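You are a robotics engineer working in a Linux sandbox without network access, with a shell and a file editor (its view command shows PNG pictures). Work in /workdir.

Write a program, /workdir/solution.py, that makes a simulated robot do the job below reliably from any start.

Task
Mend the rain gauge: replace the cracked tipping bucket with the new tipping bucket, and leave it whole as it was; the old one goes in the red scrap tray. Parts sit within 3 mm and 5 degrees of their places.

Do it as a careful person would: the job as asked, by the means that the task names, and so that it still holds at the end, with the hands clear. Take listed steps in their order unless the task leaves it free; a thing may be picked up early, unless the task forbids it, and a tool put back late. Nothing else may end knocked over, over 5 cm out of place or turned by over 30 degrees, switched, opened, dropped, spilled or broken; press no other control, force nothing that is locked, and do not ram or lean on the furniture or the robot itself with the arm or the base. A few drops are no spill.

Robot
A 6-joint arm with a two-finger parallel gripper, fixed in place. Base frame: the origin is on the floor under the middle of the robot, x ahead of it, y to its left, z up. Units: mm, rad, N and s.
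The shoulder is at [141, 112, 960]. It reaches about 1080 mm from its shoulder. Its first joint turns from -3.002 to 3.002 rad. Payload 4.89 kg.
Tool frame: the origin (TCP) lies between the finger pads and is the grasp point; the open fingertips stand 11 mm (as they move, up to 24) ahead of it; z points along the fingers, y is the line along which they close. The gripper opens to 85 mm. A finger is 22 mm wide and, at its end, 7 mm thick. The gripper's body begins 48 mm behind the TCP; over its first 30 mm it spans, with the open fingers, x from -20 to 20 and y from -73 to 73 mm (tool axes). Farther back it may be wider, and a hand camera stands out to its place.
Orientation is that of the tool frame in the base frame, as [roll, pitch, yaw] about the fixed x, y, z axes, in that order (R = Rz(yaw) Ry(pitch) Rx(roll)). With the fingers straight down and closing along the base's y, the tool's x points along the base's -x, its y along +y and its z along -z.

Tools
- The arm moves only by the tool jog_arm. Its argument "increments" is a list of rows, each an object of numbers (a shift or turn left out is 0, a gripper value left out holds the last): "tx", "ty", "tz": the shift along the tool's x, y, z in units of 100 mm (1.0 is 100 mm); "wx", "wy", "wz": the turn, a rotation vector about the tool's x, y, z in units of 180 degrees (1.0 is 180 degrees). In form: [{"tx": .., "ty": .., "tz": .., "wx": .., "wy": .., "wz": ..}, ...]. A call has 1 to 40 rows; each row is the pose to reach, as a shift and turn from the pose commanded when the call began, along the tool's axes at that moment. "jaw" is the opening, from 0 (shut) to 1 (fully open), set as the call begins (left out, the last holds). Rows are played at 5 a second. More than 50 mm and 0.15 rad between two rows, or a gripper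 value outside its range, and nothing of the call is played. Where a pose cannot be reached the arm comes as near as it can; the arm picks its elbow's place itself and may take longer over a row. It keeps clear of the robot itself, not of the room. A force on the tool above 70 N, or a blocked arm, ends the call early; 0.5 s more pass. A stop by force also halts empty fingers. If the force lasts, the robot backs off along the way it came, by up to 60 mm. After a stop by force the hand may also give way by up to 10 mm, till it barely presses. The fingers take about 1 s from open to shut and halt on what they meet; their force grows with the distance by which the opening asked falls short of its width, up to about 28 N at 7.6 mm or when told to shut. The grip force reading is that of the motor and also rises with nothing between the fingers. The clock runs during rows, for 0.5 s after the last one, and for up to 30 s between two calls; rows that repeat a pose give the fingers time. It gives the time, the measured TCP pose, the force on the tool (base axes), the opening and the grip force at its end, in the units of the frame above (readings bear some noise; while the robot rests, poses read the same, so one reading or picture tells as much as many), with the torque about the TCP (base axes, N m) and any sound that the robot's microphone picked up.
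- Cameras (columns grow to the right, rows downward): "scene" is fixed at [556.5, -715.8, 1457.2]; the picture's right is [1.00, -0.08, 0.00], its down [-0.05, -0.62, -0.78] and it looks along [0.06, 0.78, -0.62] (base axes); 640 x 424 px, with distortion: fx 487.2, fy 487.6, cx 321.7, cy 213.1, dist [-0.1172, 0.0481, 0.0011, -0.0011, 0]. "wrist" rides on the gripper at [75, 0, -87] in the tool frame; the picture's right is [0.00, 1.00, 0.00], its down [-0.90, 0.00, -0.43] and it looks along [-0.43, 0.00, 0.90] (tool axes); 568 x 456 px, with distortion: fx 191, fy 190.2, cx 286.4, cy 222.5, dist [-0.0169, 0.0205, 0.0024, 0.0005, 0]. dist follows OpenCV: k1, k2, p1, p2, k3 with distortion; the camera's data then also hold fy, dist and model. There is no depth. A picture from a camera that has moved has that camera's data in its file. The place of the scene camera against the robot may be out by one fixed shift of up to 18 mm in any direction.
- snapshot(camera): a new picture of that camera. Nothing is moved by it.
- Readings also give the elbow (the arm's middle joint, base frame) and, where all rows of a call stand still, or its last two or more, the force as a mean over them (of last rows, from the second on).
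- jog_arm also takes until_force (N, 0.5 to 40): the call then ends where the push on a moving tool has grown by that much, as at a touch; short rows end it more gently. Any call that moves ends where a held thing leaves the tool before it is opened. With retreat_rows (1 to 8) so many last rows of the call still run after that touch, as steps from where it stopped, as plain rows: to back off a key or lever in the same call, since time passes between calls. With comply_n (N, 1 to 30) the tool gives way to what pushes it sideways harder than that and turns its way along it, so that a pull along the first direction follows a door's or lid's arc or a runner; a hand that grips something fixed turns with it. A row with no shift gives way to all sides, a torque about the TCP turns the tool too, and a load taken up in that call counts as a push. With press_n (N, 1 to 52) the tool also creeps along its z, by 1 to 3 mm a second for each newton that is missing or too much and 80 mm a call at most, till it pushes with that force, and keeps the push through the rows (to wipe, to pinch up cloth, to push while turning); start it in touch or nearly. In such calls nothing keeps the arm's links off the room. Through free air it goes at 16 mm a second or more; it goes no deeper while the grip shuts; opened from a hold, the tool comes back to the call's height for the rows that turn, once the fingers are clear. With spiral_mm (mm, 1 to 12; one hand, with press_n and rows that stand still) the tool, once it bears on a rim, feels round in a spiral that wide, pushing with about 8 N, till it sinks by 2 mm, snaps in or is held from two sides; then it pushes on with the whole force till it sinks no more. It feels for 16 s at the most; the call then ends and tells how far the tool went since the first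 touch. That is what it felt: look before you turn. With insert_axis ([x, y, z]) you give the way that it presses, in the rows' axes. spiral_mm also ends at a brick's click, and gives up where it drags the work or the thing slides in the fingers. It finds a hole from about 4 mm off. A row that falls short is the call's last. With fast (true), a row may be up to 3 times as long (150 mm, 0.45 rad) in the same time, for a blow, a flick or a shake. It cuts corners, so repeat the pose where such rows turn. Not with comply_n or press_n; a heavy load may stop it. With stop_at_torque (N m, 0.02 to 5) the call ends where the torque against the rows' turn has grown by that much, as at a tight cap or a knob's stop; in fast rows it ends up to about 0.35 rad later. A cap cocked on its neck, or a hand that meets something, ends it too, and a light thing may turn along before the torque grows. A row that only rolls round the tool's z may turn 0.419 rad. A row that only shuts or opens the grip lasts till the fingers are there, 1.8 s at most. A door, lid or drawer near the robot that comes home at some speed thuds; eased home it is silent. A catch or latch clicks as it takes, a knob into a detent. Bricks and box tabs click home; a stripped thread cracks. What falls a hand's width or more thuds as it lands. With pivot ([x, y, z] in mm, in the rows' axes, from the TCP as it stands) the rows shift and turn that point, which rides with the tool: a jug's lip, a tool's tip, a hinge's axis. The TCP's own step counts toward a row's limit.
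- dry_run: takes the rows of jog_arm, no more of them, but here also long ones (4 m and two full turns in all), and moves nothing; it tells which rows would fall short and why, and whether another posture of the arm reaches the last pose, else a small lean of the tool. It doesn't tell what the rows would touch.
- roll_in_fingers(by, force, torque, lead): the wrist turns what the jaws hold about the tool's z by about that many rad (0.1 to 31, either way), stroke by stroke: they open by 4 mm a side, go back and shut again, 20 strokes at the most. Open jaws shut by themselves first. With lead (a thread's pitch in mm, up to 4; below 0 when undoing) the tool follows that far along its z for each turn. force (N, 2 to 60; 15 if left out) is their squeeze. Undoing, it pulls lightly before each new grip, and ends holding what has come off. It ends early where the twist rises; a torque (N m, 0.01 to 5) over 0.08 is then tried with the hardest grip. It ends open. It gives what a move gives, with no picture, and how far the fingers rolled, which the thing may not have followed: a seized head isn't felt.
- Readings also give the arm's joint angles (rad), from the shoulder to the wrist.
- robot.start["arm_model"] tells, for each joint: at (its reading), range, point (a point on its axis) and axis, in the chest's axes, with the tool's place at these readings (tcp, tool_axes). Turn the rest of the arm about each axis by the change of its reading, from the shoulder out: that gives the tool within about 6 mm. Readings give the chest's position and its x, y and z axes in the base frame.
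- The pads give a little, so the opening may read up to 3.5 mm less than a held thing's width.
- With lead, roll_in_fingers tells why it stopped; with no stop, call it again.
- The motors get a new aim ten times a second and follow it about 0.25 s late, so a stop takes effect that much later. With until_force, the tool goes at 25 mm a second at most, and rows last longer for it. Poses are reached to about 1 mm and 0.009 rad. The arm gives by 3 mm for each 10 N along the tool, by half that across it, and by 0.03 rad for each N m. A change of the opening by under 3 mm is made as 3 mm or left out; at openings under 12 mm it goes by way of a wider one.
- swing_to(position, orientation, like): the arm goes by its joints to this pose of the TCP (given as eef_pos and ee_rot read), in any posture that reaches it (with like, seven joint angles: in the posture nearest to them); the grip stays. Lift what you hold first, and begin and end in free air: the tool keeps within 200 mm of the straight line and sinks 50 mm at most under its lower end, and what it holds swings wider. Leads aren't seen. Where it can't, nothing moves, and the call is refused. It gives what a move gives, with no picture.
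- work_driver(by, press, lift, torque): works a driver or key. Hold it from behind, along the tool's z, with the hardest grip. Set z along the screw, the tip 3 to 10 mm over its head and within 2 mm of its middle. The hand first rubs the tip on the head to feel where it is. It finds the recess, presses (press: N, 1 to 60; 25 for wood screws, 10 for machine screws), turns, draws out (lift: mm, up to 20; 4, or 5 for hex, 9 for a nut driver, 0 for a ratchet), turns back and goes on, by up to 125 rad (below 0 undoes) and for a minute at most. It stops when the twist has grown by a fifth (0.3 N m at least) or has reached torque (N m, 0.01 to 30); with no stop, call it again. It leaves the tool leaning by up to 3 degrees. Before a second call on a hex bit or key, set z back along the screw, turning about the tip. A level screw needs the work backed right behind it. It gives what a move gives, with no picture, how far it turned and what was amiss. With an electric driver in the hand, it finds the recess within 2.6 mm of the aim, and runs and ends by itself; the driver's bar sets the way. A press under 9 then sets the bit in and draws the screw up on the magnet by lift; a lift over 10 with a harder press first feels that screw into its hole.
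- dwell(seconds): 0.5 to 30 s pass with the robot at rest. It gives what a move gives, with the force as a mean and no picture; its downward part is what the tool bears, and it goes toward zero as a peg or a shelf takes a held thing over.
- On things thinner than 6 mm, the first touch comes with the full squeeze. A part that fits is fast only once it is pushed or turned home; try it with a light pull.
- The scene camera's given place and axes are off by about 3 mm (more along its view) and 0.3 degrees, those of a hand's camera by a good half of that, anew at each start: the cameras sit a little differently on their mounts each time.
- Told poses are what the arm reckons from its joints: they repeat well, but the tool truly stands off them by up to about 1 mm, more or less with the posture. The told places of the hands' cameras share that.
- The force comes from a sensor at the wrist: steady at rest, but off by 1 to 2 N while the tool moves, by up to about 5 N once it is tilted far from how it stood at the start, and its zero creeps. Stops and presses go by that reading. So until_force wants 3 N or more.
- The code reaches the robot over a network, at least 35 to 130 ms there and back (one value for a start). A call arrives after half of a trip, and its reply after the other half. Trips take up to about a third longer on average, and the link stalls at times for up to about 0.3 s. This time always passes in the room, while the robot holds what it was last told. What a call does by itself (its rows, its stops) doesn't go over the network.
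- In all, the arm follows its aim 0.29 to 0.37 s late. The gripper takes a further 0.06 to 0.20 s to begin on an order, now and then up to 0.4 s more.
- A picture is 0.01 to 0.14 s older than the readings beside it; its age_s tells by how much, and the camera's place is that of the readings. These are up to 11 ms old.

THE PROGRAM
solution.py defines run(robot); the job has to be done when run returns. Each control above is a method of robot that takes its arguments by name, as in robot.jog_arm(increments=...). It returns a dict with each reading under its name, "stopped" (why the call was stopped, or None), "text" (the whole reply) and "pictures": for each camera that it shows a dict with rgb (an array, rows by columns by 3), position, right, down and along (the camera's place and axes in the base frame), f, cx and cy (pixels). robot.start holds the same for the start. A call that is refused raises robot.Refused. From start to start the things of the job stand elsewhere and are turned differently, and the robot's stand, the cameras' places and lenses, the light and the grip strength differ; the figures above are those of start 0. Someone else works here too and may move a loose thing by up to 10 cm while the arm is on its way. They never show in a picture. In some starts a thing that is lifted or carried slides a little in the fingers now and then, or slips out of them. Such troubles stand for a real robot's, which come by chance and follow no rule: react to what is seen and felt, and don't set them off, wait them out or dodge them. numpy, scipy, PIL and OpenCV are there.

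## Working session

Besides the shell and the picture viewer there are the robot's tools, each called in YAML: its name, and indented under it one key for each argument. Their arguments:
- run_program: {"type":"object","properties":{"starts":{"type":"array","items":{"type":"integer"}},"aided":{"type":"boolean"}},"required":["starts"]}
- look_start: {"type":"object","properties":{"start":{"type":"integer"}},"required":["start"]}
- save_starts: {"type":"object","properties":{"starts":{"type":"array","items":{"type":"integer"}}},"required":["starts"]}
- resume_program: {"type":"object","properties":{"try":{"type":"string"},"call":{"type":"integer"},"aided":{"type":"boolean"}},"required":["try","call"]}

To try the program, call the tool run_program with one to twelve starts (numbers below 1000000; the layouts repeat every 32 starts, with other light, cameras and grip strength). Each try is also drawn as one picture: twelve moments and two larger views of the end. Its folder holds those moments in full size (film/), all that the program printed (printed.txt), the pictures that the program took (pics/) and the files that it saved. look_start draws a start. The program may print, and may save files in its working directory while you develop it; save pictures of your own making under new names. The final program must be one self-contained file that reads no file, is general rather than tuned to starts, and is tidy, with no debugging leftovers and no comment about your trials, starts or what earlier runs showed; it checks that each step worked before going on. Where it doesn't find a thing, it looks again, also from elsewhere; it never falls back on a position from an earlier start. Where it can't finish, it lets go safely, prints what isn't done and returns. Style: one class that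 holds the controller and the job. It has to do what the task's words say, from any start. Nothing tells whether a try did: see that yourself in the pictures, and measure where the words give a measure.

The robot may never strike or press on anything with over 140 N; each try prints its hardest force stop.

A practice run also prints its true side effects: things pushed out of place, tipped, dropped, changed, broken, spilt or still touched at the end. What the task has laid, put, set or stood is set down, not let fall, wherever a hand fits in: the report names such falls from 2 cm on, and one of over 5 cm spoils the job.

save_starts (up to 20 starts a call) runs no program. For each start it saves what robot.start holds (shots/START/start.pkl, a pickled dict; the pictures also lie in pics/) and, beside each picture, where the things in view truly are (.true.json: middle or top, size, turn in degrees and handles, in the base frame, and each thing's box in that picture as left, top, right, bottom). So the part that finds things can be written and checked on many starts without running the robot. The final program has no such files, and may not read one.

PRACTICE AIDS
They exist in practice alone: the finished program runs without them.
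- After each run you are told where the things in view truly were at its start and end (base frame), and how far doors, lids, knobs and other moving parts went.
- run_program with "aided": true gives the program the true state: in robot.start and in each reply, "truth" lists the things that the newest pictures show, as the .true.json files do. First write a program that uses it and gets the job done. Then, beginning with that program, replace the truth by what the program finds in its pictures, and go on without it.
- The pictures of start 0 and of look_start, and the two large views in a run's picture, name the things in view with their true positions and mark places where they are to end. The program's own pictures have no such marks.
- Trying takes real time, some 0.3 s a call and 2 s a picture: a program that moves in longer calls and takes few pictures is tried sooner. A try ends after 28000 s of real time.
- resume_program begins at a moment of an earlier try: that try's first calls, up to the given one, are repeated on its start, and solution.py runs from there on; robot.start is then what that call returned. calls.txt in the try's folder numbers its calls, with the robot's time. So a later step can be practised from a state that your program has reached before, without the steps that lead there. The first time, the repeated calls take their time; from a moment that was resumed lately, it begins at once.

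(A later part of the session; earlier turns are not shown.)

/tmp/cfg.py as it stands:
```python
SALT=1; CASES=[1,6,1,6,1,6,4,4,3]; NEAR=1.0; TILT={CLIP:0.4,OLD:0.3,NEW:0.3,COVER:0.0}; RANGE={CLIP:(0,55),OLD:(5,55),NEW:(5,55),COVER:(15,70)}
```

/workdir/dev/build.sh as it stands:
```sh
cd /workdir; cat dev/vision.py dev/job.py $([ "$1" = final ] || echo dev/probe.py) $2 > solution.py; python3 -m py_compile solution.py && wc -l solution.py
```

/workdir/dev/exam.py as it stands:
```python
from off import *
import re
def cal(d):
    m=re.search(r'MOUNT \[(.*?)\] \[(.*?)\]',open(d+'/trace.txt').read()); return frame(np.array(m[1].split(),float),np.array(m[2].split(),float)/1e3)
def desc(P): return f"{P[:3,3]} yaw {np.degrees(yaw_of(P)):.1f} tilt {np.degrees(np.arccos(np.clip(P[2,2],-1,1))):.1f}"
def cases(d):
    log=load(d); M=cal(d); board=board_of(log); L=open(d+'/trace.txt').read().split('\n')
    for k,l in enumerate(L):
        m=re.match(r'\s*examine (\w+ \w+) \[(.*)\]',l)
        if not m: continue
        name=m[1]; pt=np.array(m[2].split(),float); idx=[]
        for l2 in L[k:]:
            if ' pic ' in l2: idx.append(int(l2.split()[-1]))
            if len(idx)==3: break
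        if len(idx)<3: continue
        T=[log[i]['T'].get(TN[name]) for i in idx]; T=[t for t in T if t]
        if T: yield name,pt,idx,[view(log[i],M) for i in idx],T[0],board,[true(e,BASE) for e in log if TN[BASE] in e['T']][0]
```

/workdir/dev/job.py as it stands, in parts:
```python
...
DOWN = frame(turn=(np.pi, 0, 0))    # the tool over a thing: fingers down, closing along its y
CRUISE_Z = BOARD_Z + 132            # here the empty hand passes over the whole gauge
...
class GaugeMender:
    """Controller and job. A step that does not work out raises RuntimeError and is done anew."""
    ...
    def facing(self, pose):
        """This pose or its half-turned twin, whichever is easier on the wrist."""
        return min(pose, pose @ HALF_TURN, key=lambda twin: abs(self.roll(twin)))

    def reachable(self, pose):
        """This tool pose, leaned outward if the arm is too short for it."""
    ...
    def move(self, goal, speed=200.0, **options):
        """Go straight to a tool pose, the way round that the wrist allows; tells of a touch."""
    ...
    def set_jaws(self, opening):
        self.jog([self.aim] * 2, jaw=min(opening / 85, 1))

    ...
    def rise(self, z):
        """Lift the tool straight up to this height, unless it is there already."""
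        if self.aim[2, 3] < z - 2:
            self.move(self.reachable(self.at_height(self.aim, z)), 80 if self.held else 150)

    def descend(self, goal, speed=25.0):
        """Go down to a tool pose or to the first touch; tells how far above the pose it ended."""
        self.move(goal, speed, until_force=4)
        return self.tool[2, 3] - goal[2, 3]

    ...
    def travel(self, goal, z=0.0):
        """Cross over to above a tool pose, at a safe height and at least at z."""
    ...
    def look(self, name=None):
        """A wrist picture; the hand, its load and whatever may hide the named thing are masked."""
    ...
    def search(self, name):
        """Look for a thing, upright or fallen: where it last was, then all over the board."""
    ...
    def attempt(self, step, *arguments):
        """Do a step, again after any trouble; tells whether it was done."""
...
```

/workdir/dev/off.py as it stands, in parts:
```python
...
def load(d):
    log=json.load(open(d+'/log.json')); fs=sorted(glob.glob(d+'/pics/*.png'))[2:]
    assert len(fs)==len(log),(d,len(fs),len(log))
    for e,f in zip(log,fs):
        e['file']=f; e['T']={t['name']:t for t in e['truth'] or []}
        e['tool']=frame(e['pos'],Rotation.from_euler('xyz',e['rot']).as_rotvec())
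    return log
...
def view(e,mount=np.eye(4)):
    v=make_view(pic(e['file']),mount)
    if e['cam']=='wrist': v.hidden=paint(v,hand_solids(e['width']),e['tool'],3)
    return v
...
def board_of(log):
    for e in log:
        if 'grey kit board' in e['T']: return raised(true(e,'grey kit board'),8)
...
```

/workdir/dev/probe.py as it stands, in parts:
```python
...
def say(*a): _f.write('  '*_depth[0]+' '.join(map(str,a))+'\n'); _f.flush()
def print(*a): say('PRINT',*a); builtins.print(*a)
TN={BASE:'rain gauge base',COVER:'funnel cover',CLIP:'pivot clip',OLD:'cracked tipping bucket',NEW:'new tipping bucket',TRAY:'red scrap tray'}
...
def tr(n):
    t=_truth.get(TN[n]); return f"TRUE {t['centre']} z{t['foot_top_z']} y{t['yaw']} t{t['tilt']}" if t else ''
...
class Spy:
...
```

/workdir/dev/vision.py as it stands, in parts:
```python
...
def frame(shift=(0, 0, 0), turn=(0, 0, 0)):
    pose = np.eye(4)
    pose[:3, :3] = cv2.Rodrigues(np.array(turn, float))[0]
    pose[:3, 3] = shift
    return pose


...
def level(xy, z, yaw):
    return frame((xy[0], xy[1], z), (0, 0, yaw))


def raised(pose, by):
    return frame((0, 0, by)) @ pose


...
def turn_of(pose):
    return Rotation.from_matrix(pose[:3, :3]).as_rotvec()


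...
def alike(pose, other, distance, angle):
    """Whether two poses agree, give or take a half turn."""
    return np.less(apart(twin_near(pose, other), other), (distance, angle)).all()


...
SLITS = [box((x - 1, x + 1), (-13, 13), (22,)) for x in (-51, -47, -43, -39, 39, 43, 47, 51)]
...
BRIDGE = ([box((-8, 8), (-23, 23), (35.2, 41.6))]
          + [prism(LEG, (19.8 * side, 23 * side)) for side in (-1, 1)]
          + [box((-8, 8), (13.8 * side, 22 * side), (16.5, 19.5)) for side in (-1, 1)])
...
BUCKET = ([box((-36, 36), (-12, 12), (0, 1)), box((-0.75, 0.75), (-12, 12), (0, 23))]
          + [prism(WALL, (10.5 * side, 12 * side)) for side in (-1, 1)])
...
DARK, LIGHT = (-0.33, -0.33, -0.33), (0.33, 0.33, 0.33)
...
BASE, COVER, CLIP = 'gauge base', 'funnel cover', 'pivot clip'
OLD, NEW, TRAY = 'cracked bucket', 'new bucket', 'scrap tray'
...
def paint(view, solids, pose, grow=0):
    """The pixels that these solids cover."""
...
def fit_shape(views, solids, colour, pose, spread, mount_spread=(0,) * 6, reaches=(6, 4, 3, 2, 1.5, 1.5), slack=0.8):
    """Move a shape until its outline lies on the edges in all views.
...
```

```bash
cd /workdir && cat > dev/rel.py <<'EOF'
"""Forces and offsets at the release of the new bucket, against its tilt afterwards."""
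import json,glob,re,sys,numpy as np
np.set_printoptions(precision=1,suppress=True)
for d in sorted(g for a in sys.argv[1:] for g in glob.glob('runs/'+a+'*')):
    try: L=[l.strip() for l in open(d+'/trace.txt')]
    except Exception: continue
    for k,l in enumerate(L):
        if l.startswith('let_go 768'):
            back=L[max(0,k-12):k]
            al=[x for x in L[:k] if x.startswith('align')][-1]; yaw=np.radians(float(re.search(r' y(\S+)',al)[1]))
            R=np.array([[np.cos(yaw),np.sin(yaw),0],[-np.sin(yaw),np.cos(yaw),0],[0,0,1]])
            j=[x for x in back if x.startswith('#') and ' t=' in x]
            F=[R@np.array(eval(re.search(r'F=(\[.*?\])',x)[1])) for x in j[-3:]]
            g=[x for x in back if x.startswith('GAP')][-1]
            h=[x for x in L[:k] if x.startswith('HOLD')][-1]
            s=[x for x in L[k:] if x.startswith('SITS')]
            print(d[5:],'TIP' if s and int(s[0].split(' t')[-1])>4 else '   ',s[0].split(' t')[-1] if s else '',g[4:],'F',F[1]-F[0],F[2]-F[0],re.search(r'(\[.*?\] \[.*?\])',h)[1])
EOF
python3 dev/rel.py 017 024 025 026 027 028 2>&1 | cut -c1-170
```

```text
025_start202 TIP 9 1.4 foot [-0.14  0.35  1.37] F [-1.8 -0.2  2.7] [-0.3  0.3  1.1] [ 0.17 -0.57 37.53] [ 0.01  0.39 -0.09]
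025_start203     0 0.2 foot [0.05 0.11 0.15] F [-0.8  0.   0. ] [-1.2  0.1  0. ] [-0.46  0.08 36.45] [-0.    0.16  0.04]
025_start204     0 0.0 foot [-0.52  0.39  0.  ] F [-0.4  0.4  0.4] [-0.9  0.4  0.5] [-0.63 -0.2  36.3 ] [ 0.    0.32 -0.01]
025_start205     0 -0.0 foot [-0.33  0.25 -0.05] F [ 0.3 -0.5 -0.4] [ 0.3 -0.8 -0.4] [ 0.4  -0.45 35.75] [ 0.    0.14 -0.09]
025_start206     0 0.6 foot [0.11 0.19 0.62] F [-1.2 -0.4  0.1] [-1.6  0.1  0.2] [ 0.39  0.14 36.87] [-0.01  0.32  0.07]
025_start207     1 0.3 foot [-0.13  0.16  0.29] F [0.6 0.4 0.4] [0.7 1.  0.3] [ 0.27 -0.21 39.01] [ 0.    0.88 -0.  ]
025_start208     1 -0.1 foot [ 0.11 -0.16 -0.14] F [-0.2 -0.2  0.5] [-0.4  0.   0. ] [ 0.12 -0.02 34.84] [ 0.    0.71 -0.06]
025_start209     0 0.1 foot [-0.45  0.26  0.08] F [-0.5  0.1 -0.1] [-0.4  0.2 -0.2] [ 0.06 -0.02 37.02] [-0.    0.23  0.01]
025_start210     1 0.1 foot [-0.07  0.26  0.12] F [-0.3  0.1  1. ] [-0.2 -0.   1. ] [-0.1  -0.26 35.78] [-0.    0.51 -0.11]
025_start211     0 -0.3 foot [-0.06  0.11 -0.31] F [-0.7 -0.3  0.4] [-0.  -0.1  0.4] [-0.54 -0.2  36.71] [ 0.   -0.24 -0.08]
025_start212     0 0.1 foot [0.13 0.18 0.15] F [-0.1  0.4 -0.1] [0.4 0.1 0. ] [-1.38  0.37 38.85] [-0.   -0.12  0.04]
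025_start213     0 -0.1 foot [-0.54 -0.02 -0.11] F [-2.1 -0.4  0.4] [-2.6 -0.4  0.3] [-0.21  0.01 36.51] [-0.    0.08 -0.02]
026_start214     1 0.3 foot [-0.61  0.4   0.27] F [ 0.1  0.1 -0.3] [ 0.4 -0.2  0. ] [ 0.05 -0.42 35.04] [ 0.01  0.46 -0.06]
026_start215     0 -0.3 foot [-0.55 -0.   -0.25] F [-0.3  0.5 -0.3] [-0.2  0.6 -0.2] [-0.61 -0.26 37.35] [ 0.    0.17 -0.03]
026_start216     1 -0.0 foot [ 0.1   0.12 -0.  ] F [ 0.8 -0.3  0.1] [ 0.7 -0.1  0.3] [-0.06  0.03 35.81] [-0.    0.75 -0.02]
026_start217     0 -0.1 foot [-0.46  0.15 -0.11] F [0.6 0.1 0.3] [ 0.6  0.1 -0.2] [-0.34  0.32 35.61] [-0.    0.69 -0.02]
026_start218     0 -0.2 foot [-0.03 -0.02 -0.2 ] F [-0.7  0.4  0.2] [-0.7  0.4  0. ] [-0.5   0.25 36.5 ] [ 0.    0.21 -0.01]
026_start220     0 -0.5 foot [-0.04  0.01 -0.46] F [0.  0.  0.2] [-0.1  0.1  0. ] [-1.06  0.09 35.86] [-0.   -0.08  0.07]
026_start221     1 0.3 foot [ 0.25 -0.2   0.26] F [-0.5 -0.1  0.5] [-0.5  0.3  0.4] [ 0.7  -0.17 35.23] [0.   0.64 0.02]
026_start222     0 0.3 foot [ 0.16 -0.14  0.26] F [-0.3 -0.2  0.1] [-0.8 -0.5  0.3] [ 0.41 -0.15 35.14] [0.   0.41 0.02]
026_start224     0 0.3 foot [-0.28 -0.06  0.28] F [0.5 0.4 0.7] [0.5 0.5 0.5] [-0.06 -0.25 35.32] [ 0.01  0.05 -0.06]
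026_start225     0 0.1 foot [-0.45  0.51  0.08] F [-2.6  0.8  1.2] [-2.7  1.1  1.3] [-0.97  0.04 39.72] [-0.   -0.48  0.04]
027_start223     0 -0.0 foot [-0.53 -0.09 -0.04] F [0.4 0.4 0.2] [-0.   0.5  0.4] [-0.08  0.04 39.44] [ 0.   -0.01 -0.03]
027_start226     1 0.0 foot [0.25 0.18 0.04] F [1.4 0.4 0.5] [1.3 0.5 0.8] [-0.01 -0.33 35.46] [ 0.01  0.37 -0.15]
027_start227     0 0.4 foot [-0.2   0.15  0.45] F [-0.6  0.3  0.2] [ 0.1  0.1 -0.1] [-0.77  0.04 35.75] [ 0.   -0.18  0.  ]
027_start228     0 1.7 foot [-0.32  0.02  1.72] F [ 0.9 -1.   3.4] [ 0.2 -0.4  0.5] [ 0.18 -0.02 38.38] [0.   0.33 0.02]
027_start229     0 -0.1 foot [ 0.02  0.11 -0.13] F [-0.2  0.8  0.4] [-0.4  0.6  0.5] [ 0.29  0.19 34.93] [-0.    0.34  0.02]
027_start230     0 -0.0 foot [-0.16  0.03 -0.03] F [-1.7 -0.1  0.3] [-1.2 -0.1  0.5] [-0.54  0.05 36.63] [-0.   -0.16 -0.02]
028_start231     0 0.0 foot [ 0.11 -0.36  0.02] F [-0.2  0.   0.4] [-0.  -0.2  0.3] [ 0.2   0.05 40.08] [-0.    0.19  0.01]
028_start232     0 0.1 foot [ 0.13 -0.09  0.09] F [-0.2  0.1  0.4] [-0.5  0.4  0.1] [-0.19  0.34 38.31] [-0.01  0.28  0.11]
028_start233     1 0.2 foot [-0.03 -0.11  0.22] F [-0.  -0.4  0.6] [ 0.1 -0.3  0.5] [ 0.22 -0.34 35.08] [ 0.01  0.68 -0.  ]
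028_start234     1 0.1 foot [-0.08  0.32  0.08] F [-0.3 -0.7  0. ] [-0.6 -0.8  0.2] [ 0.58 -0.39 35.22] [-0.    0.42 -0.07]
028_start235     0 -0.2 foot [-0.35  0.11 -0.22] F [-0.  -0.5 -0.3] [ 0.1 -0.4  0.1] [-0.34  0.34 35.62] [-0.01  0.19  0.1 ]
028_start236     0 0.3 foot [-0.23 -0.06  0.34] F [-2.1 -0.4  0.2] [-1.5 -0.3 -0.1] [-0.46 -0.04 36.26] [ 0.01  0.01 -0.03]
028_start237     0 0.1 foot [-0.59  0.32  0.06] F [-0.3  0.2  0.2] [-0.2  0.5  0.2] [-0.21  0.06 36.74] [ 0.   -0.38 -0.04]
028_start238     0 0.5 foot [-0.3  -0.1   0.47] F [-1.2 -0.3  0.3] [-0.3 -0.3  0.3] [-0.28  0.34 36.63] [-0.01  0.12  0.05]
028_start239 TIP 8 0.3 foot [-0.45 -0.47  0.28] F [-2.6  0.6  0.9] [-0.6  0.4  0.2] [-0.94 -0.11 37.02] [-0.    0.08  0.06]
028_start240     0 -0.2 foot [-0.01  0.07 -0.15] F [-0.9  0.1  0.3] [-0.3  0.1  0.6] [-0.26 -0.07 36.85] [ 0.   -0.28 -0.03]
028_start241 TIP 8 0.4 foot [-0.62 -0.01  0.42] F [-1.7  0.1  0.7] [-0.9 -0.1  0.5] [-0.87 -0.03 37.87] [-0.   -1.13  0.01]
028_start242     0 -0.1 foot [-0.21 -0.09 -0.1 ] F [-1.5  0.1  0.2] [-0.5  0.3  0. ] [ 0.47 -0.05 36.7 ] [ 0.   -0.18 -0.07]
```

```bash
cd /workdir && cat > /tmp/rock.py <<'EOF'
from exam import *
import sys
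hub=frame((0,0,8))
def rock(v,seat):
    out=[]
    for a in (-0.15,0,0.15):
        f=fit_shape([v],[s-hub[:3,3] for s in BUCKET],DARK,seat@hub@frame(turn=(0,a,0)),(0.7,0.7,0.7,0.005,0.1,0.01),reaches=(3,2,1.5,1.5))
        out.append((round(f.support,2),round(np.degrees(turn_of(inv(seat)@f.pose)[1]),1)))
    return out
for r in sys.argv[1:]:
    d='runs/'+r; log=load(d); M=cal(d); L=[l.strip() for l in open(d+'/trace.txt')]
    k0=[k for k,l in enumerate(L) if l.startswith('let_go 768')][-1]
    m=re.search(r'<(\S+?),(\S+?),(\S+) y(\S+)',[l for l in L[k0:] if l.startswith('SITS')][0])
    seat=level((float(m[1]),float(m[2])),768,np.radians(float(m[4]))); base=raised(seat,-30)
    clip=False; held=None
    for l in L[k0:]:
        if l.startswith('let_go 760'): clip=True
        if l.startswith('grip'): held=l
        if l.startswith('let_go'): held=None
        if l.startswith('align') and clip: break
        if ' pic ' in l:
            e=log[int(l.split()[-1])]; T=e['T'].get(TN[NEW]); v=view(e,M)
            c=(inv(seat)@v.camera)[:3,3]
            if not T or np.hypot(*c[:2])>200 or (held and abs(c[1])<50): continue
            if clip: v.hidden|=paint(v,BRIDGE,raised(base,22),2)
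            slits=paint(v,SLITS,base,2); v.rgb[slits]=cv2.morphologyEx(v.rgb,cv2.MORPH_CLOSE,np.ones((7,7)))[slits]
            print(r,l.split()[-1],'clip' if clip else '    ','cam',c.round(),'true',T['tilt'],rock(v,seat))
EOF
PYTHONPATH=$PYTHONPATH:dev python3 /tmp/rock.py 025_start202 025_start207 028_start231 028_start241 028_start232 028_start233 028_start234 028_start235 2>&1 | sed 's/np.float64//g'
```

```text
025_start202 29      cam [ 75.  -0. 190.] true 9 [((0.87), (-4.8)), ((0.98), (4.3)), ((0.97), (5.4))]
025_start202 33      cam [ 83.  85. 179.] true 9 [((0.79), (5.6)), ((0.84), (6.7)), ((0.83), (7.2))]
025_start202 34      cam [ 83.  86. 179.] true 9 [((0.69), (4.1)), ((0.82), (6.8)), ((0.81), (7.3))]
025_start202 37 clip cam [ 75.  -1. 189.] true 9 [((0.81), (-5.3)), ((0.97), (4.0)), ((0.96), (5.1))]
025_start202 41 clip cam [  75. -110.  199.] true 9 [((0.27), (-7.0)), ((0.95), (6.6)), ((0.97), (7.6))]
025_start202 42 clip cam [  75. -110.  199.] true 9 [((0.26), (-10.4)), ((0.97), (6.7)), ((0.96), (7.6))]
025_start207 45      cam [ 74.   1. 190.] true 1 [((0.83), (-8.8)), ((0.97), (4.4)), ((0.96), (5.5))]
025_start207 49      cam [ 74. 110. 190.] true 1 [((0.79), (0.3)), ((0.81), (0.8)), ((0.81), (1.3))]
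025_start207 50      cam [ 74. 110. 190.] true 1 [((0.79), (0.2)), ((0.79), (0.7)), ((0.81), (1.2))]
025_start207 53 clip cam [ 74.  -0. 190.] true 8 [((0.79), (-5.1)), ((0.97), (5.9)), ((0.95), (7.1))]
025_start207 54 clip cam [ 24. 177. 189.] true 8 [((0.11), (-7.2)), ((0.83), (7.8)), ((0.83), (8.1))]
025_start207 55 clip cam [ 24. 177. 115.] true 8 [((0.09), (-9.6)), ((0.28), (4.4)), ((0.84), (8.3))]
025_start207 56 clip cam [ 24. 177. 199.] true 8 [((0.11), (-8.3)), ((0.77), (7.8)), ((0.78), (8.1))]
025_start207 57 clip cam [ 74. 110. 201.] true 8 [((0.14), (-9.4)), ((0.95), (7.5)), ((0.96), (8.3))]
025_start207 58 clip cam [ 75. 110. 201.] true 8 [((0.19), (-10.8)), ((0.97), (7.7)), ((0.97), (8.3))]
028_start231 51      cam [ 77.   0. 193.] true 0 [((0.84), (-5.7)), ((0.96), (4.4)), ((0.97), (5.6))]
028_start231 55      cam [  77. -111.  193.] true 0 [((0.75), (-0.9)), ((0.75), (-0.4)), ((0.73), (0.2))]
028_start231 56      cam [  77. -111.  193.] true 0 [((0.77), (-1.0)), ((0.75), (-0.6)), ((0.75), (-0.1))]
028_start231 59 clip cam [ 77.  -1. 194.] true 9 [((0.93), (-11.4)), ((0.72), (-2.4)), ((0.61), (7.2))]
028_start231 60 clip cam [153. 118. 193.] true 9 [((0.68), (-10.2)), ((0.23), (-1.7)), ((0.56), (8.3))]
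028_start231 61 clip cam [154. 118. 120.] true 9 [((0.0), (-8.6)), ((0.0), (0.0)), ((0.0), (8.6))]
028_start231 62 clip cam [154. 119. 204.] true 9 [((0.94), (-10.5)), ((0.14), (-0.7)), ((0.38), (8.9))]
028_start231 63 clip cam [ 76. 109. 204.] true 9 [((0.94), (-7.9)), ((0.94), (-7.5)), ((0.26), (11.0))]
028_start231 64 clip cam [ 76. 109. 204.] true 9 [((0.93), (-7.9)), ((0.93), (-7.4)), ((0.25), (11.8))]
028_start241 37      cam [ 76.  -1. 188.] true 8 [((0.92), (-4.8)), ((0.8), (-3.2)), ((0.79), (11.5))]
028_start241 41      cam [ 77. 109. 188.] true 8 [((0.75), (-8.4)), ((0.75), (-8.0)), ((0.06), (8.3))]
028_start241 42      cam [ 77. 109. 188.] true 8 [((0.77), (-8.5)), ((0.77), (-8.0)), ((0.2), (12.7))]
028_start241 45 clip cam [ 76.  -1. 188.] true 8 [((0.82), (-7.8)), ((0.74), (-2.7)), ((0.76), (11.5))]
028_start241 49 clip cam [ 77. 109. 197.] true 8 [((0.48), (-8.8)), ((0.58), (-6.7)), ((0.25), (12.8))]
028_start241 50 clip cam [ 77. 109. 197.] true 8 [((0.49), (-8.9)), ((0.62), (-7.2)), ((0.24), (12.8))]
028_start232 30      cam [ 75.  -2. 187.] true 0 [((0.9), (-1.5)), ((0.9), (-0.8)), ((0.81), (6.2))]
028_start232 31      cam [108. 157. 187.] true 0 [((0.8), (-2.9)), ((0.85), (-1.1)), ((0.32), (9.9))]
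028_start232 32      cam [107. 157.  88.] true 0 [((0.0), (-8.6)), ((0.4), (-1.3)), ((0.08), (6.6))]
028_start232 33      cam [108. 157. 123.] true 0 [((0.83), (-1.1)), ((0.84), (-0.4)), ((0.17), (11.6))]
028_start232 34      cam [ 75. 107. 188.] true 0 [((0.75), (-0.8)), ((0.75), (-0.4)), ((0.79), (0.1))]
028_start232 35      cam [ 75. 107. 188.] true 0 [((0.74), (-0.9)), ((0.75), (-0.4)), ((0.79), (0.1))]
028_start232 38 clip cam [ 75.  -3. 187.] true 0 [((0.84), (-10.4)), ((0.92), (-0.9)), ((0.79), (7.7))]
028_start232 42 clip cam [ 75. 107. 210.] true 0 [((0.99), (-0.3)), ((0.99), (0.3)), ((0.97), (1.0))]
028_start232 43 clip cam [ 75. 107. 211.] true 0 [((0.96), (-1.1)), ((0.97), (-0.3)), ((0.97), (0.5))]
028_start233 30      cam [ 75.   0. 189.] true 1 [((0.86), (-4.5)), ((0.89), (0.1)), ((0.94), (5.8))]
028_start233 31      cam [-91. -75. 188.] true 1 [((0.78), (-3.0)), ((0.76), (-0.7)), ((0.77), (1.4))]
028_start233 32      cam [-91. -74.  89.] true 1 [((0.0), (-8.6)), ((0.0), (0.0)), ((0.0), (8.6))]
028_start233 33      cam [-91. -74. 189.] true 1 [((0.75), (-2.8)), ((0.75), (-0.4)), ((0.77), (2.2))]
028_start233 34      cam [  74. -110.  189.] true 1 [((0.81), (-0.2)), ((0.81), (0.2)), ((0.8), (0.6))]
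028_start233 35      cam [  74. -110.  189.] true 1 [((0.8), (-0.0)), ((0.79), (0.4)), ((0.79), (0.7))]
028_start233 38 clip cam [ 74.   1. 189.] true 1 [((0.81), (-6.4)), ((0.96), (4.5)), ((0.95), (5.5))]
028_start233 39 clip cam [  52. -160.  188.] true 1 [((0.59), (-1.5)), ((0.97), (0.1)), ((0.97), (0.3))]
028_start233 40 clip cam [  52. -161.  115.] true 1 [((0.02), (-8.7)), ((0.52), (0.7)), ((0.17), (9.1))]
028_start233 41 clip cam [  52. -160.  199.] true 1 [((0.91), (-0.2)), ((0.91), (0.0)), ((0.91), (0.3))]
028_start233 42 clip cam [  75. -110.  198.] true 1 [((0.97), (-0.6)), ((0.97), (-0.1)), ((0.97), (0.3))]
028_start233 43 clip cam [  75. -110.  198.] true 1 [((0.95), (-0.6)), ((0.94), (0.1)), ((0.91), (0.6))]
028_start234 30      cam [ 77.  -0. 193.] true 1 [((0.96), (-1.2)), ((0.96), (-0.4)), ((0.89), (6.8))]
028_start234 34      cam [ 85.  85. 181.] true 1 [((0.82), (-0.0)), ((0.82), (0.3)), ((0.83), (0.5))]
028_start234 35      cam [ 85.  85. 181.] true 1 [((0.8), (0.0)), ((0.8), (0.3)), ((0.8), (0.6))]
028_start234 38 clip cam [ 77.  -1. 192.] true 1 [((0.94), (-2.2)), ((0.96), (4.9)), ((0.95), (6.0))]
028_start234 42 clip cam [  78. -110.  201.] true 1 [((0.97), (-0.3)), ((0.97), (0.2)), ((0.97), (0.6))]
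028_start234 43 clip cam [  77. -110.  201.] true 1 [((0.97), (-0.3)), ((0.97), (0.2)), ((0.97), (0.7))]
028_start235 30      cam [ 75.  -0. 186.] true 0 [((0.85), (-3.9)), ((0.95), (-0.4)), ((0.94), (5.7))]
028_start235 31      cam [ -33. -183.  186.] true 0 [((0.8), (-0.3)), ((0.8), (-0.0)), ((0.8), (0.3))]
028_start235 32      cam [ -33. -183.   86.] true 0 [((0.0), (-8.6)), ((0.0), (0.0)), ((0.0), (8.6))]
028_start235 33      cam [ -32. -183.  121.] true 0 [((0.24), (-7.9)), ((0.0), (0.0)), ((0.0), (8.6))]
028_start235 34      cam [  75. -112.  186.] true 0 [((0.74), (-1.3)), ((0.74), (-0.9)), ((0.72), (-0.6))]
028_start235 35      cam [  75. -112.  186.] true 0 [((0.78), (-1.3)), ((0.79), (-0.9)), ((0.79), (-0.4))]
028_start235 38 clip cam [ 75.  -1. 186.] true 0 [((0.94), (-2.3)), ((0.94), (-1.6)), ((0.92), (6.7))]
028_start235 39 clip cam [ 73. 132. 186.] true 0 [((0.8), (-1.5)), ((0.82), (-0.9)), ((0.42), (8.0))]
028_start235 40 clip cam [ 73. 132. 112.] true 0 [((0.2), (-6.1)), ((0.64), (-0.7)), ((0.29), (7.9))]
028_start235 41 clip cam [ 73. 132. 195.] true 0 [((0.71), (-1.9)), ((0.78), (-1.0)), ((0.86), (0.2))]
028_start235 42 clip cam [ 75. 108. 197.] true 0 [((0.97), (-0.6)), ((0.97), (-0.2)), ((0.97), (0.3))]
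028_start235 43 clip cam [ 75. 109. 197.] true 0 [((0.97), (-0.8)), ((0.97), (-0.4)), ((0.97), (0.1))]
```

```bash
cd /workdir && grep -n -E 'SITS|pic|let_go' runs/028_start231/trace.txt | tail -32 | cut -c1-150; tail -3 runs/028_start231/calls.txt
```

```text
375:      #161 pic 44
383:    #164 pic 45
394:      #168 pic 46
398:      #170 pic 47
402:    #171 pic 48
406:    #173 pic 49
411:    #175 pic 50
439:    let_go 768.0
447:      #185 pic 51
449:    SITS new bucket True <355.6,789.6,776.0 y-78.8 t0.0> TRUE [355.0, 789.0, 779.0] z[768.0, 791.0] y102.0 t0
450:  pick pivot clip
453:      #187 pic 52
460:    #190 pic 53
470:      #194 pic 54
474:      #196 pic 55
478:    #197 pic 56
482:    #199 pic 57
487:    #201 pic 58
502:    let_go 760.0
510:      #216 pic 59
512:    SITS pivot clip True <355.6,789.6,780.0 y-78.8 t0.0> TRUE [355.0, 790.0, 781.0] z[760.0, 802.0] y-79.0 t0
514:  pick funnel cover
517:      #218 pic 60
524:    #221 pic 61
534:      #225 pic 62
538:      #227 pic 63
542:    #228 pic 64
546:    #230 pic 65
551:    #232 pic 66
567:    let_go 754.4
575:      #248 pic 67
577:    SITS funnel cover True <355.6,789.6,794.4 y-78.8 t0.0> TRUE [355.0, 790.0, 794.0] z[754.0, 834.0] y-79.0 t0
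247 519.7 s jog_arm
248 519.8 s snapshot
249 521.4 s jog_arm
```

```bash
cd /workdir && cat > dev/mkresume.py <<'EOF'
"""usage: mkresume.py RUN CALL > cfg ; state of the program at a moment of an earlier aided try."""
from exam import *
import sys
d='runs/'+sys.argv[1]; call=int(sys.argv[2]); log=load(d); M=cal(d); board=board_of(log)
L=[l.strip() for l in open(d+'/trace.txt')]
T={}
for e in log:
    if int(e['tag'])<=call+1: T.update(e['T'])
m=re.search(r'<(\S+?),(\S+?),(\S+) y(\S+)',[l for l in L if l.startswith('SITS')][0])
places={n:level(T[TN[n]]['centre'],T[TN[n]]['foot_top_z'][0],np.radians(T[TN[n]]['yaw'])).tolist() for n in TN}
places[BASE]=level((float(m[1]),float(m[2])),738,np.radians(float(m[4]))).tolist()
print('STATE=',dict(mount=M.tolist(),board=board.tolist(),places=places))
print('''
def resumed(robot):
    spy=Spy(robot); spy.start=dict(robot.start); spy.start.setdefault('arm_model',dict(point=[[60.,0.,0.]]))
    g=GaugeMender(spy); g.axis=np.array([60.,0.]); g.mount=np.array(STATE['mount']); g.board=np.array(STATE['board'])
    g.places={n:np.array(p) for n,p in STATE['places'].items()}
    for n in (CLIP,NEW):
        if alike(g.places[n],g.seat(n),9,0.1): g.places[n]=g.seat(n)
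    return g
''')
EOF
cat > dev/x_push.py <<'EOF'
def rock(g):
    hub=frame((0,0,8)); seat=g.seat(NEW); v=g.look(NEW); out=[]
    for a in (-0.15,0,0.15):
        f=fit_shape([v],[s-hub[:3,3] for s in BUCKET],DARK,seat@hub@frame(turn=(0,a,0)),(0.7,0.7,0.7,0.005,0.1,0.01),reaches=(3,2,1.5,1.5))
        out.append((round(float(f.support),2),round(float(np.degrees(turn_of(inv(seat)@f.pose)[1])),1)))
    say('ROCK',out,tr(NEW)); return max(out)[1]
def run(robot):
    g=resumed(robot); seat=g.seat(NEW)
    side=lambda: g.travel(seat@frame((-40,110,0))@DOWN)
    side(); a=rock(g); end=-np.sign(a)
    g.set_jaws(0)
    at=lambda z,end: seat@frame((39*end,0,1+24.8+z))@DOWN
    g.travel(at(20,end)); g.descend(at(10,end))
    for z in (6,5,4,3,2,1,0,-1):
        g.descend(at(z,end),5); g.look(); say('Z',z,g.tool[2,3]-768-25.8,tr(NEW))
    g.rise(CRUISE_Z); side(); rock(g)
    robot.dwell(seconds=10); rock(g)
    end=-end
    for z in (-0.5,-2,-3):
        g.travel(at(20,end)); g.descend(at(10,end)); g.descend(at(z,end),5); g.look(); say('Z',z,g.tool[2,3]-768-25.8,tr(NEW))
        g.rise(CRUISE_Z); side(); rock(g)
EOF
PYTHONPATH=$PYTHONPATH:dev python3 dev/mkresume.py 028_start231 215 > /tmp/cfg.py && sh dev/build.sh dev "/tmp/cfg.py dev/x_push.py"; sed -n '213,218p' runs/028_start231/calls.txt; python3 -c "
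import pickle; s=pickle.load(open('shots/0/start.pkl','rb')); print(s['arm_model']['point'][0], s['chest position'])"
```

```text
1265 solution.py
213 469.2 s jog_arm
214 471.0 s jog_arm
215 472.1 s jog_arm
216 472.2 s snapshot
217 474.2 s jog_arm
218 474.3 s snapshot
[60.0, 0.0, 0.0] [-0.1, -0.1, 960.1]
```

resume_program:
  try: "028_start231"
  call: 215
  aided: true

```text
start 231: the program ran to its end; ended at 552 s after 47 calls; force stops 0; side effects: none; picture: runs/029_start231/film.png
truly, at the start (base frame, mm): rain gauge base middle [355.0, 789.0, 757.0], turned -79.0 degrees; new tipping bucket middle [320.0, 568.0, 749.0], turned -9.0 degrees; funnel cover middle [355.0, 789.0, 794.0], turned -79.0 degrees; scrap top [486.0, 554.0, 742.0], turned -91.0 degrees
truly, at the end (base frame, mm): rain gauge base middle [355.0, 790.0, 757.0], turned -79.0 degrees; new tipping bucket middle [355.0, 791.0, 779.0], turned 101.0 degrees; pivot clip middle [355.0, 790.0, 781.0], turned -79.0 degrees; funnel cover middle [487.0, 737.0, 778.0], turned -79.0 degrees; cracked tipping bucket middle [485.0, 554.0, 753.0], turned -90.0 degrees; scrap top [486.0, 554.0, 742.0], turned -91.0 degrees; grey kit board middle [400.0, 816.0, 734.0], turned -91.0 degrees; leaflet middle [713.0, 806.0, 863.0], turned -89.0 degrees; red scrap tray middle [486.0, 554.0, 753.0], turned -91.0 degrees
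```

```bash
cd /workdir && grep -v -E '  fit|pic ' runs/029_start231/trace.txt | cut -c1-200
```

```text
#1 t=473.9 <456.0,850.5,869.6 y-78.7 t7.2v> e=[ 0.26  0.3  -0.4 ] F=[-1.1, -0.4, -0.5] w=84.8 g=0.0  
ROCK [(0.89, -8.3), (0.47, -0.9), (0.31, 1.9)] TRUE [355.0, 791.0, 779.0] z[762.0, 796.0] y101.0 t9
#3 t=476.6 <455.8,850.6,869.9 y-78.7 t7.2v> e=[-0.01  0.31  0.02] F=[-1.1, -0.5, -0.4] w=0.0 g=30.8  
#4 t=478.6 <362.7,751.6,869.6 y-78.7 t0.4v> e=[-0.48  0.26 -0.4 ] F=[-0.2, 0.0, -0.4] w=0.0 g=30.5  
#5 t=482.9 <363.2,751.8,803.9 y-78.7 t0.4v> e=[0.02 0.46 0.1 ] F=[-0.4, -0.2, 0.2] w=0.0 g=30.6  
GAP 0.1
#6 t=485.1 <363.2,752.0,799.8 y-78.7 t0.4v> e=[0.02 0.66 0.  ] F=[-0.8, -0.2, 0.2] w=0.0 g=30.4  
GAP 0.0
Z 6 5.999999999999954 TRUE [355.0, 791.0, 779.0] z[762.0, 796.0] y101.0 t9
#8 t=486.5 <363.3,752.0,798.8 y-78.7 t0.4v> e=[0.12 0.66 0.  ] F=[-0.5, -0.4, 0.1] w=0.0 g=30.5  
GAP 0.0
Z 5 4.999999999999954 TRUE [355.0, 791.0, 779.0] z[762.0, 796.0] y101.0 t9
#10 t=488.0 <363.3,752.0,797.7 y-78.7 t0.4v> e=[ 0.12  0.66 -0.1 ] F=[-0.5, -0.7, 0.3] w=0.0 g=30.5  
GAP -0.1
Z 4 3.9000000000000448 TRUE [355.0, 791.0, 779.0] z[763.0, 796.0] y101.0 t8
#12 t=489.5 <363.8,751.9,796.8 y-78.7 t0.4v> e=[0.62 0.56 0.  ] F=[-0.7, -0.3, 0.1] w=0.0 g=30.7  
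GAP 0.0
Z 3 2.999999999999954 TRUE [355.0, 790.0, 779.0] z[764.0, 795.0] y101.0 t6
#14 t=490.9 <363.3,751.9,795.7 y-78.7 t0.4v> e=[ 0.12  0.56 -0.1 ] F=[-0.9, 0.0, 0.3] w=0.0 g=30.8  
GAP -0.1
Z 2 1.9000000000000448 TRUE [355.0, 790.0, 779.0] z[765.0, 794.0] y101.0 t5
#16 t=492.4 <363.3,752.1,794.7 y-78.7 t0.4v> e=[ 0.12  0.76 -0.1 ] F=[-1.0, -0.1, 0.5] w=0.0 g=30.6  
GAP -0.1
Z 1 0.9000000000000448 TRUE [355.0, 790.0, 779.0] z[766.0, 793.0] y101.0 t3
#18 t=493.9 <363.5,752.0,793.7 y-78.7 t0.4v> e=[ 0.32  0.66 -0.1 ] F=[-0.7, -0.5, 0.2] w=0.0 g=30.4  
GAP -0.1
Z 0 -0.09999999999995524 TRUE [355.0, 790.0, 779.0] z[767.0, 792.0] y101.0 t1
#20 t=495.4 <363.5,751.8,792.7 y-78.7 t0.4v> e=[ 0.32  0.46 -0.1 ] F=[-0.7, -0.4, 0.0] w=0.0 g=30.0  
GAP -0.1
Z -1 -1.0999999999999552 TRUE [355.0, 789.0, 779.0] z[768.0, 791.0] y101.0 t0
#22 t=497.2 <362.9,751.4,869.6 y-78.7 t0.4v> e=[-0.28  0.06 -0.4 ] F=[-0.6, -0.3, -0.6] w=0.0 g=30.7  
#23 t=499.2 <455.8,850.0,870.3 y-78.7 t7.1v> e=[ 0.06 -0.2   0.3 ] F=[-0.7, -0.6, -0.5] w=0.0 g=31.0  
ROCK [(0.9, -0.3), (0.9, 0.2), (0.92, 0.5)] TRUE [355.0, 789.0, 779.0] z[768.0, 791.0] y101.0 t0
ROCK [(0.88, -0.2), (0.9, 0.2), (0.89, 0.5)] TRUE [355.0, 789.0, 779.0] z[768.0, 791.0] y101.0 t0
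#26 t=512.1 <348.0,827.9,870.4 y-78.7 t0.4v> e=[-0.02  0.04  0.4 ] F=[-0.1, -0.1, 0.0] w=0.0 g=30.7  
#27 t=516.4 <347.7,828.3,803.3 y-78.7 t0.3v> e=[-0.32  0.44 -0.5 ] F=[-0.8, -0.3, 0.1] w=0.0 g=30.9  
GAP -0.5
#28 t=520.0 <348.0,828.6,792.7 y-78.7 t0.3v> e=[-0.02  0.74 -0.6 ] F=[-0.7, -0.4, 0.4] w=0.0 g=30.3  
GAP -0.6
Z -0.5 -1.0999999999999552 TRUE [355.0, 789.0, 779.0] z[768.0, 791.0] y101.0 t0
#30 t=521.9 <348.2,827.9,869.9 y-78.7 t0.3v> e=[ 0.18  0.04 -0.1 ] F=[-0.5, -0.4, -1.0] w=0.0 g=30.6  
#31 t=523.6 <455.9,850.0,869.7 y-78.7 t7.2v> e=[ 0.16 -0.2  -0.3 ] F=[-1.1, -0.8, -0.2] w=0.0 g=30.4  
ROCK [(0.91, -0.6), (0.91, -0.2), (0.34, 4.3)] TRUE [355.0, 789.0, 779.0] z[768.0, 791.0] y101.0 t0
#33 t=525.6 <347.8,828.1,869.8 y-78.7 t0.1v> e=[-0.22  0.24 -0.2 ] F=[-0.4, -0.3, 0.2] w=0.0 g=30.5  
#34 t=529.9 <347.8,827.7,804.2 y-78.7 t0.1v> e=[-0.22 -0.16  0.4 ] F=[-0.6, -0.8, 0.4] w=0.0 g=30.2  
GAP 0.4
#35 t=534.1 <348.6,828.4,792.2 y-78.7 t0.1v> e=[0.58 0.54 0.4 ] F=[-0.5, -0.2, 0.4] w=0.0 g=30.4  
GAP 0.4
Z -2 -1.5999999999999552 TRUE [355.0, 791.0, 779.0] z[762.0, 796.0] y101.0 t9
#37 t=535.9 <348.2,827.9,870.4 y-78.7 t0.1v> e=[0.18 0.04 0.4 ] F=[-0.3, -0.3, -0.3] w=0.0 g=30.8  
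#38 t=537.7 <455.7,849.8,870.5 y-78.7 t7.2v> e=[-0.04 -0.4   0.5 ] F=[-0.7, -0.8, -0.2] w=0.0 g=30.5  
ROCK [(0.88, -8.6), (0.89, -8.2), (0.16, 5.8)] TRUE [355.0, 791.0, 779.0] z[762.0, 796.0] y101.0 t9
#40 t=539.6 <347.8,827.8,869.5 y-78.7 t0.3v> e=[-0.22 -0.06 -0.5 ] F=[-0.2, -0.2, -0.1] w=0.0 g=31.0  
#41 t=544.0 <347.8,828.3,803.9 y-78.7 t0.3v> e=[-0.22  0.44  0.1 ] F=[-0.5, -0.6, 0.1] w=0.0 g=30.6  
GAP 0.1
#42 t=548.3 <347.9,828.4,790.4 y-78.7 t0.3v> e=[-0.12  0.54 -0.4 ] F=[-0.7, -0.3, 0.3] w=0.0 g=30.3  
GAP -0.4
Z -3 -3.4000000000000234 TRUE [355.0, 791.0, 779.0] z[762.0, 796.0] y101.0 t9
#44 t=550.2 <348.2,828.0,869.6 y-78.7 t0.3v> e=[ 0.18  0.14 -0.4 ] F=[-0.6, -0.6, -0.8] w=0.0 g=31.0  
#45 t=552.1 <455.8,850.0,869.7 y-78.6 t7.1v> e=[ 0.06 -0.2  -0.3 ] F=[-1.0, -0.9, -0.2] w=0.0 g=30.6  
ROCK [(0.9, -8.6), (0.91, -8.0), (0.17, 7.2)] TRUE [355.0, 791.0, 779.0] z[762.0, 796.0] y101.0 t9
```

```bash
cd /workdir
cat > dev/x_push2.py <<'EOF'
def run(robot):
    g=GaugeMender(Spy(robot)); g.attempt(g.survey); g.attempt(g.take_off,COVER)
    seat=g.seat(OLD); rng=np.random.default_rng(int(abs(seat[0,3])*10))
    def state():
        g.look(); t=_truth[TN[OLD]]
        dx=(inv(seat)@np.r_[t['centre'],1])[0]
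        return t['tilt'],t
    def push(end,z,speed=5):
        tip=seat@frame((39*end,0,1+z))
        goal=g.reachable(raised(tip,24.8)@DOWN)
        goal=frame((tip-goal@frame((0,0,24.8)))[:3,3])@goal
        if abs((inv(seat)@g.aim)[0,3]-39*end)>10 or g.aim[2,3]>850: g.travel(goal)
        g.descend(raised(goal,8)); g.descend(goal,speed); zz=g.tool[2,3]-goal[2,3]+z
        g.move(raised(g.aim,12),30); return zz,np.degrees(np.arccos(-goal[2,2]))
    g.set_jaws(0); end=1
    push(-end,-4)       # end +1 is up now
    for k in range(12):
        zz,lean=push(end,rng.uniform(-2.2,0.8)); tilt,t=state()
        # which way it lies is told by a further look at the truth after a deep push
        say('ONE',f'end {end} z {zz:.1f} lean {lean:.1f} tilt {tilt}',t['centre'],t['foot_top_z'])
        push(end,-4); end=-end
    for k in range(8):
        d=rng.uniform(-1.5,1.5)
        g.rise(CRUISE_Z); g.set_jaws(60)
        goal=g.facing(seat@frame((d,0,7+19.2),(0,0,np.pi/2)))@DOWN
        g.travel(goal); goal=g.reachable(goal); g.descend(raised(goal,9)); g.move(raised(goal,-3),5,until_force=3)
        at=(inv(seat)@g.tool@frame((0,0,19.2)))[:3,3]; F=g.reading['contact_force']
        g.move(raised(g.aim,3),5); g.move(raised(g.aim,12),30); tilt,t=state()
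        say('TWO',at,f'lean {np.degrees(np.arccos(-goal[2,2])):.1f} tilt {tilt}',F,t['centre'])
    g.rise(CRUISE_Z)
EOF
sh dev/build.sh dev dev/x_push2.py
```

```text
1264 solution.py
```

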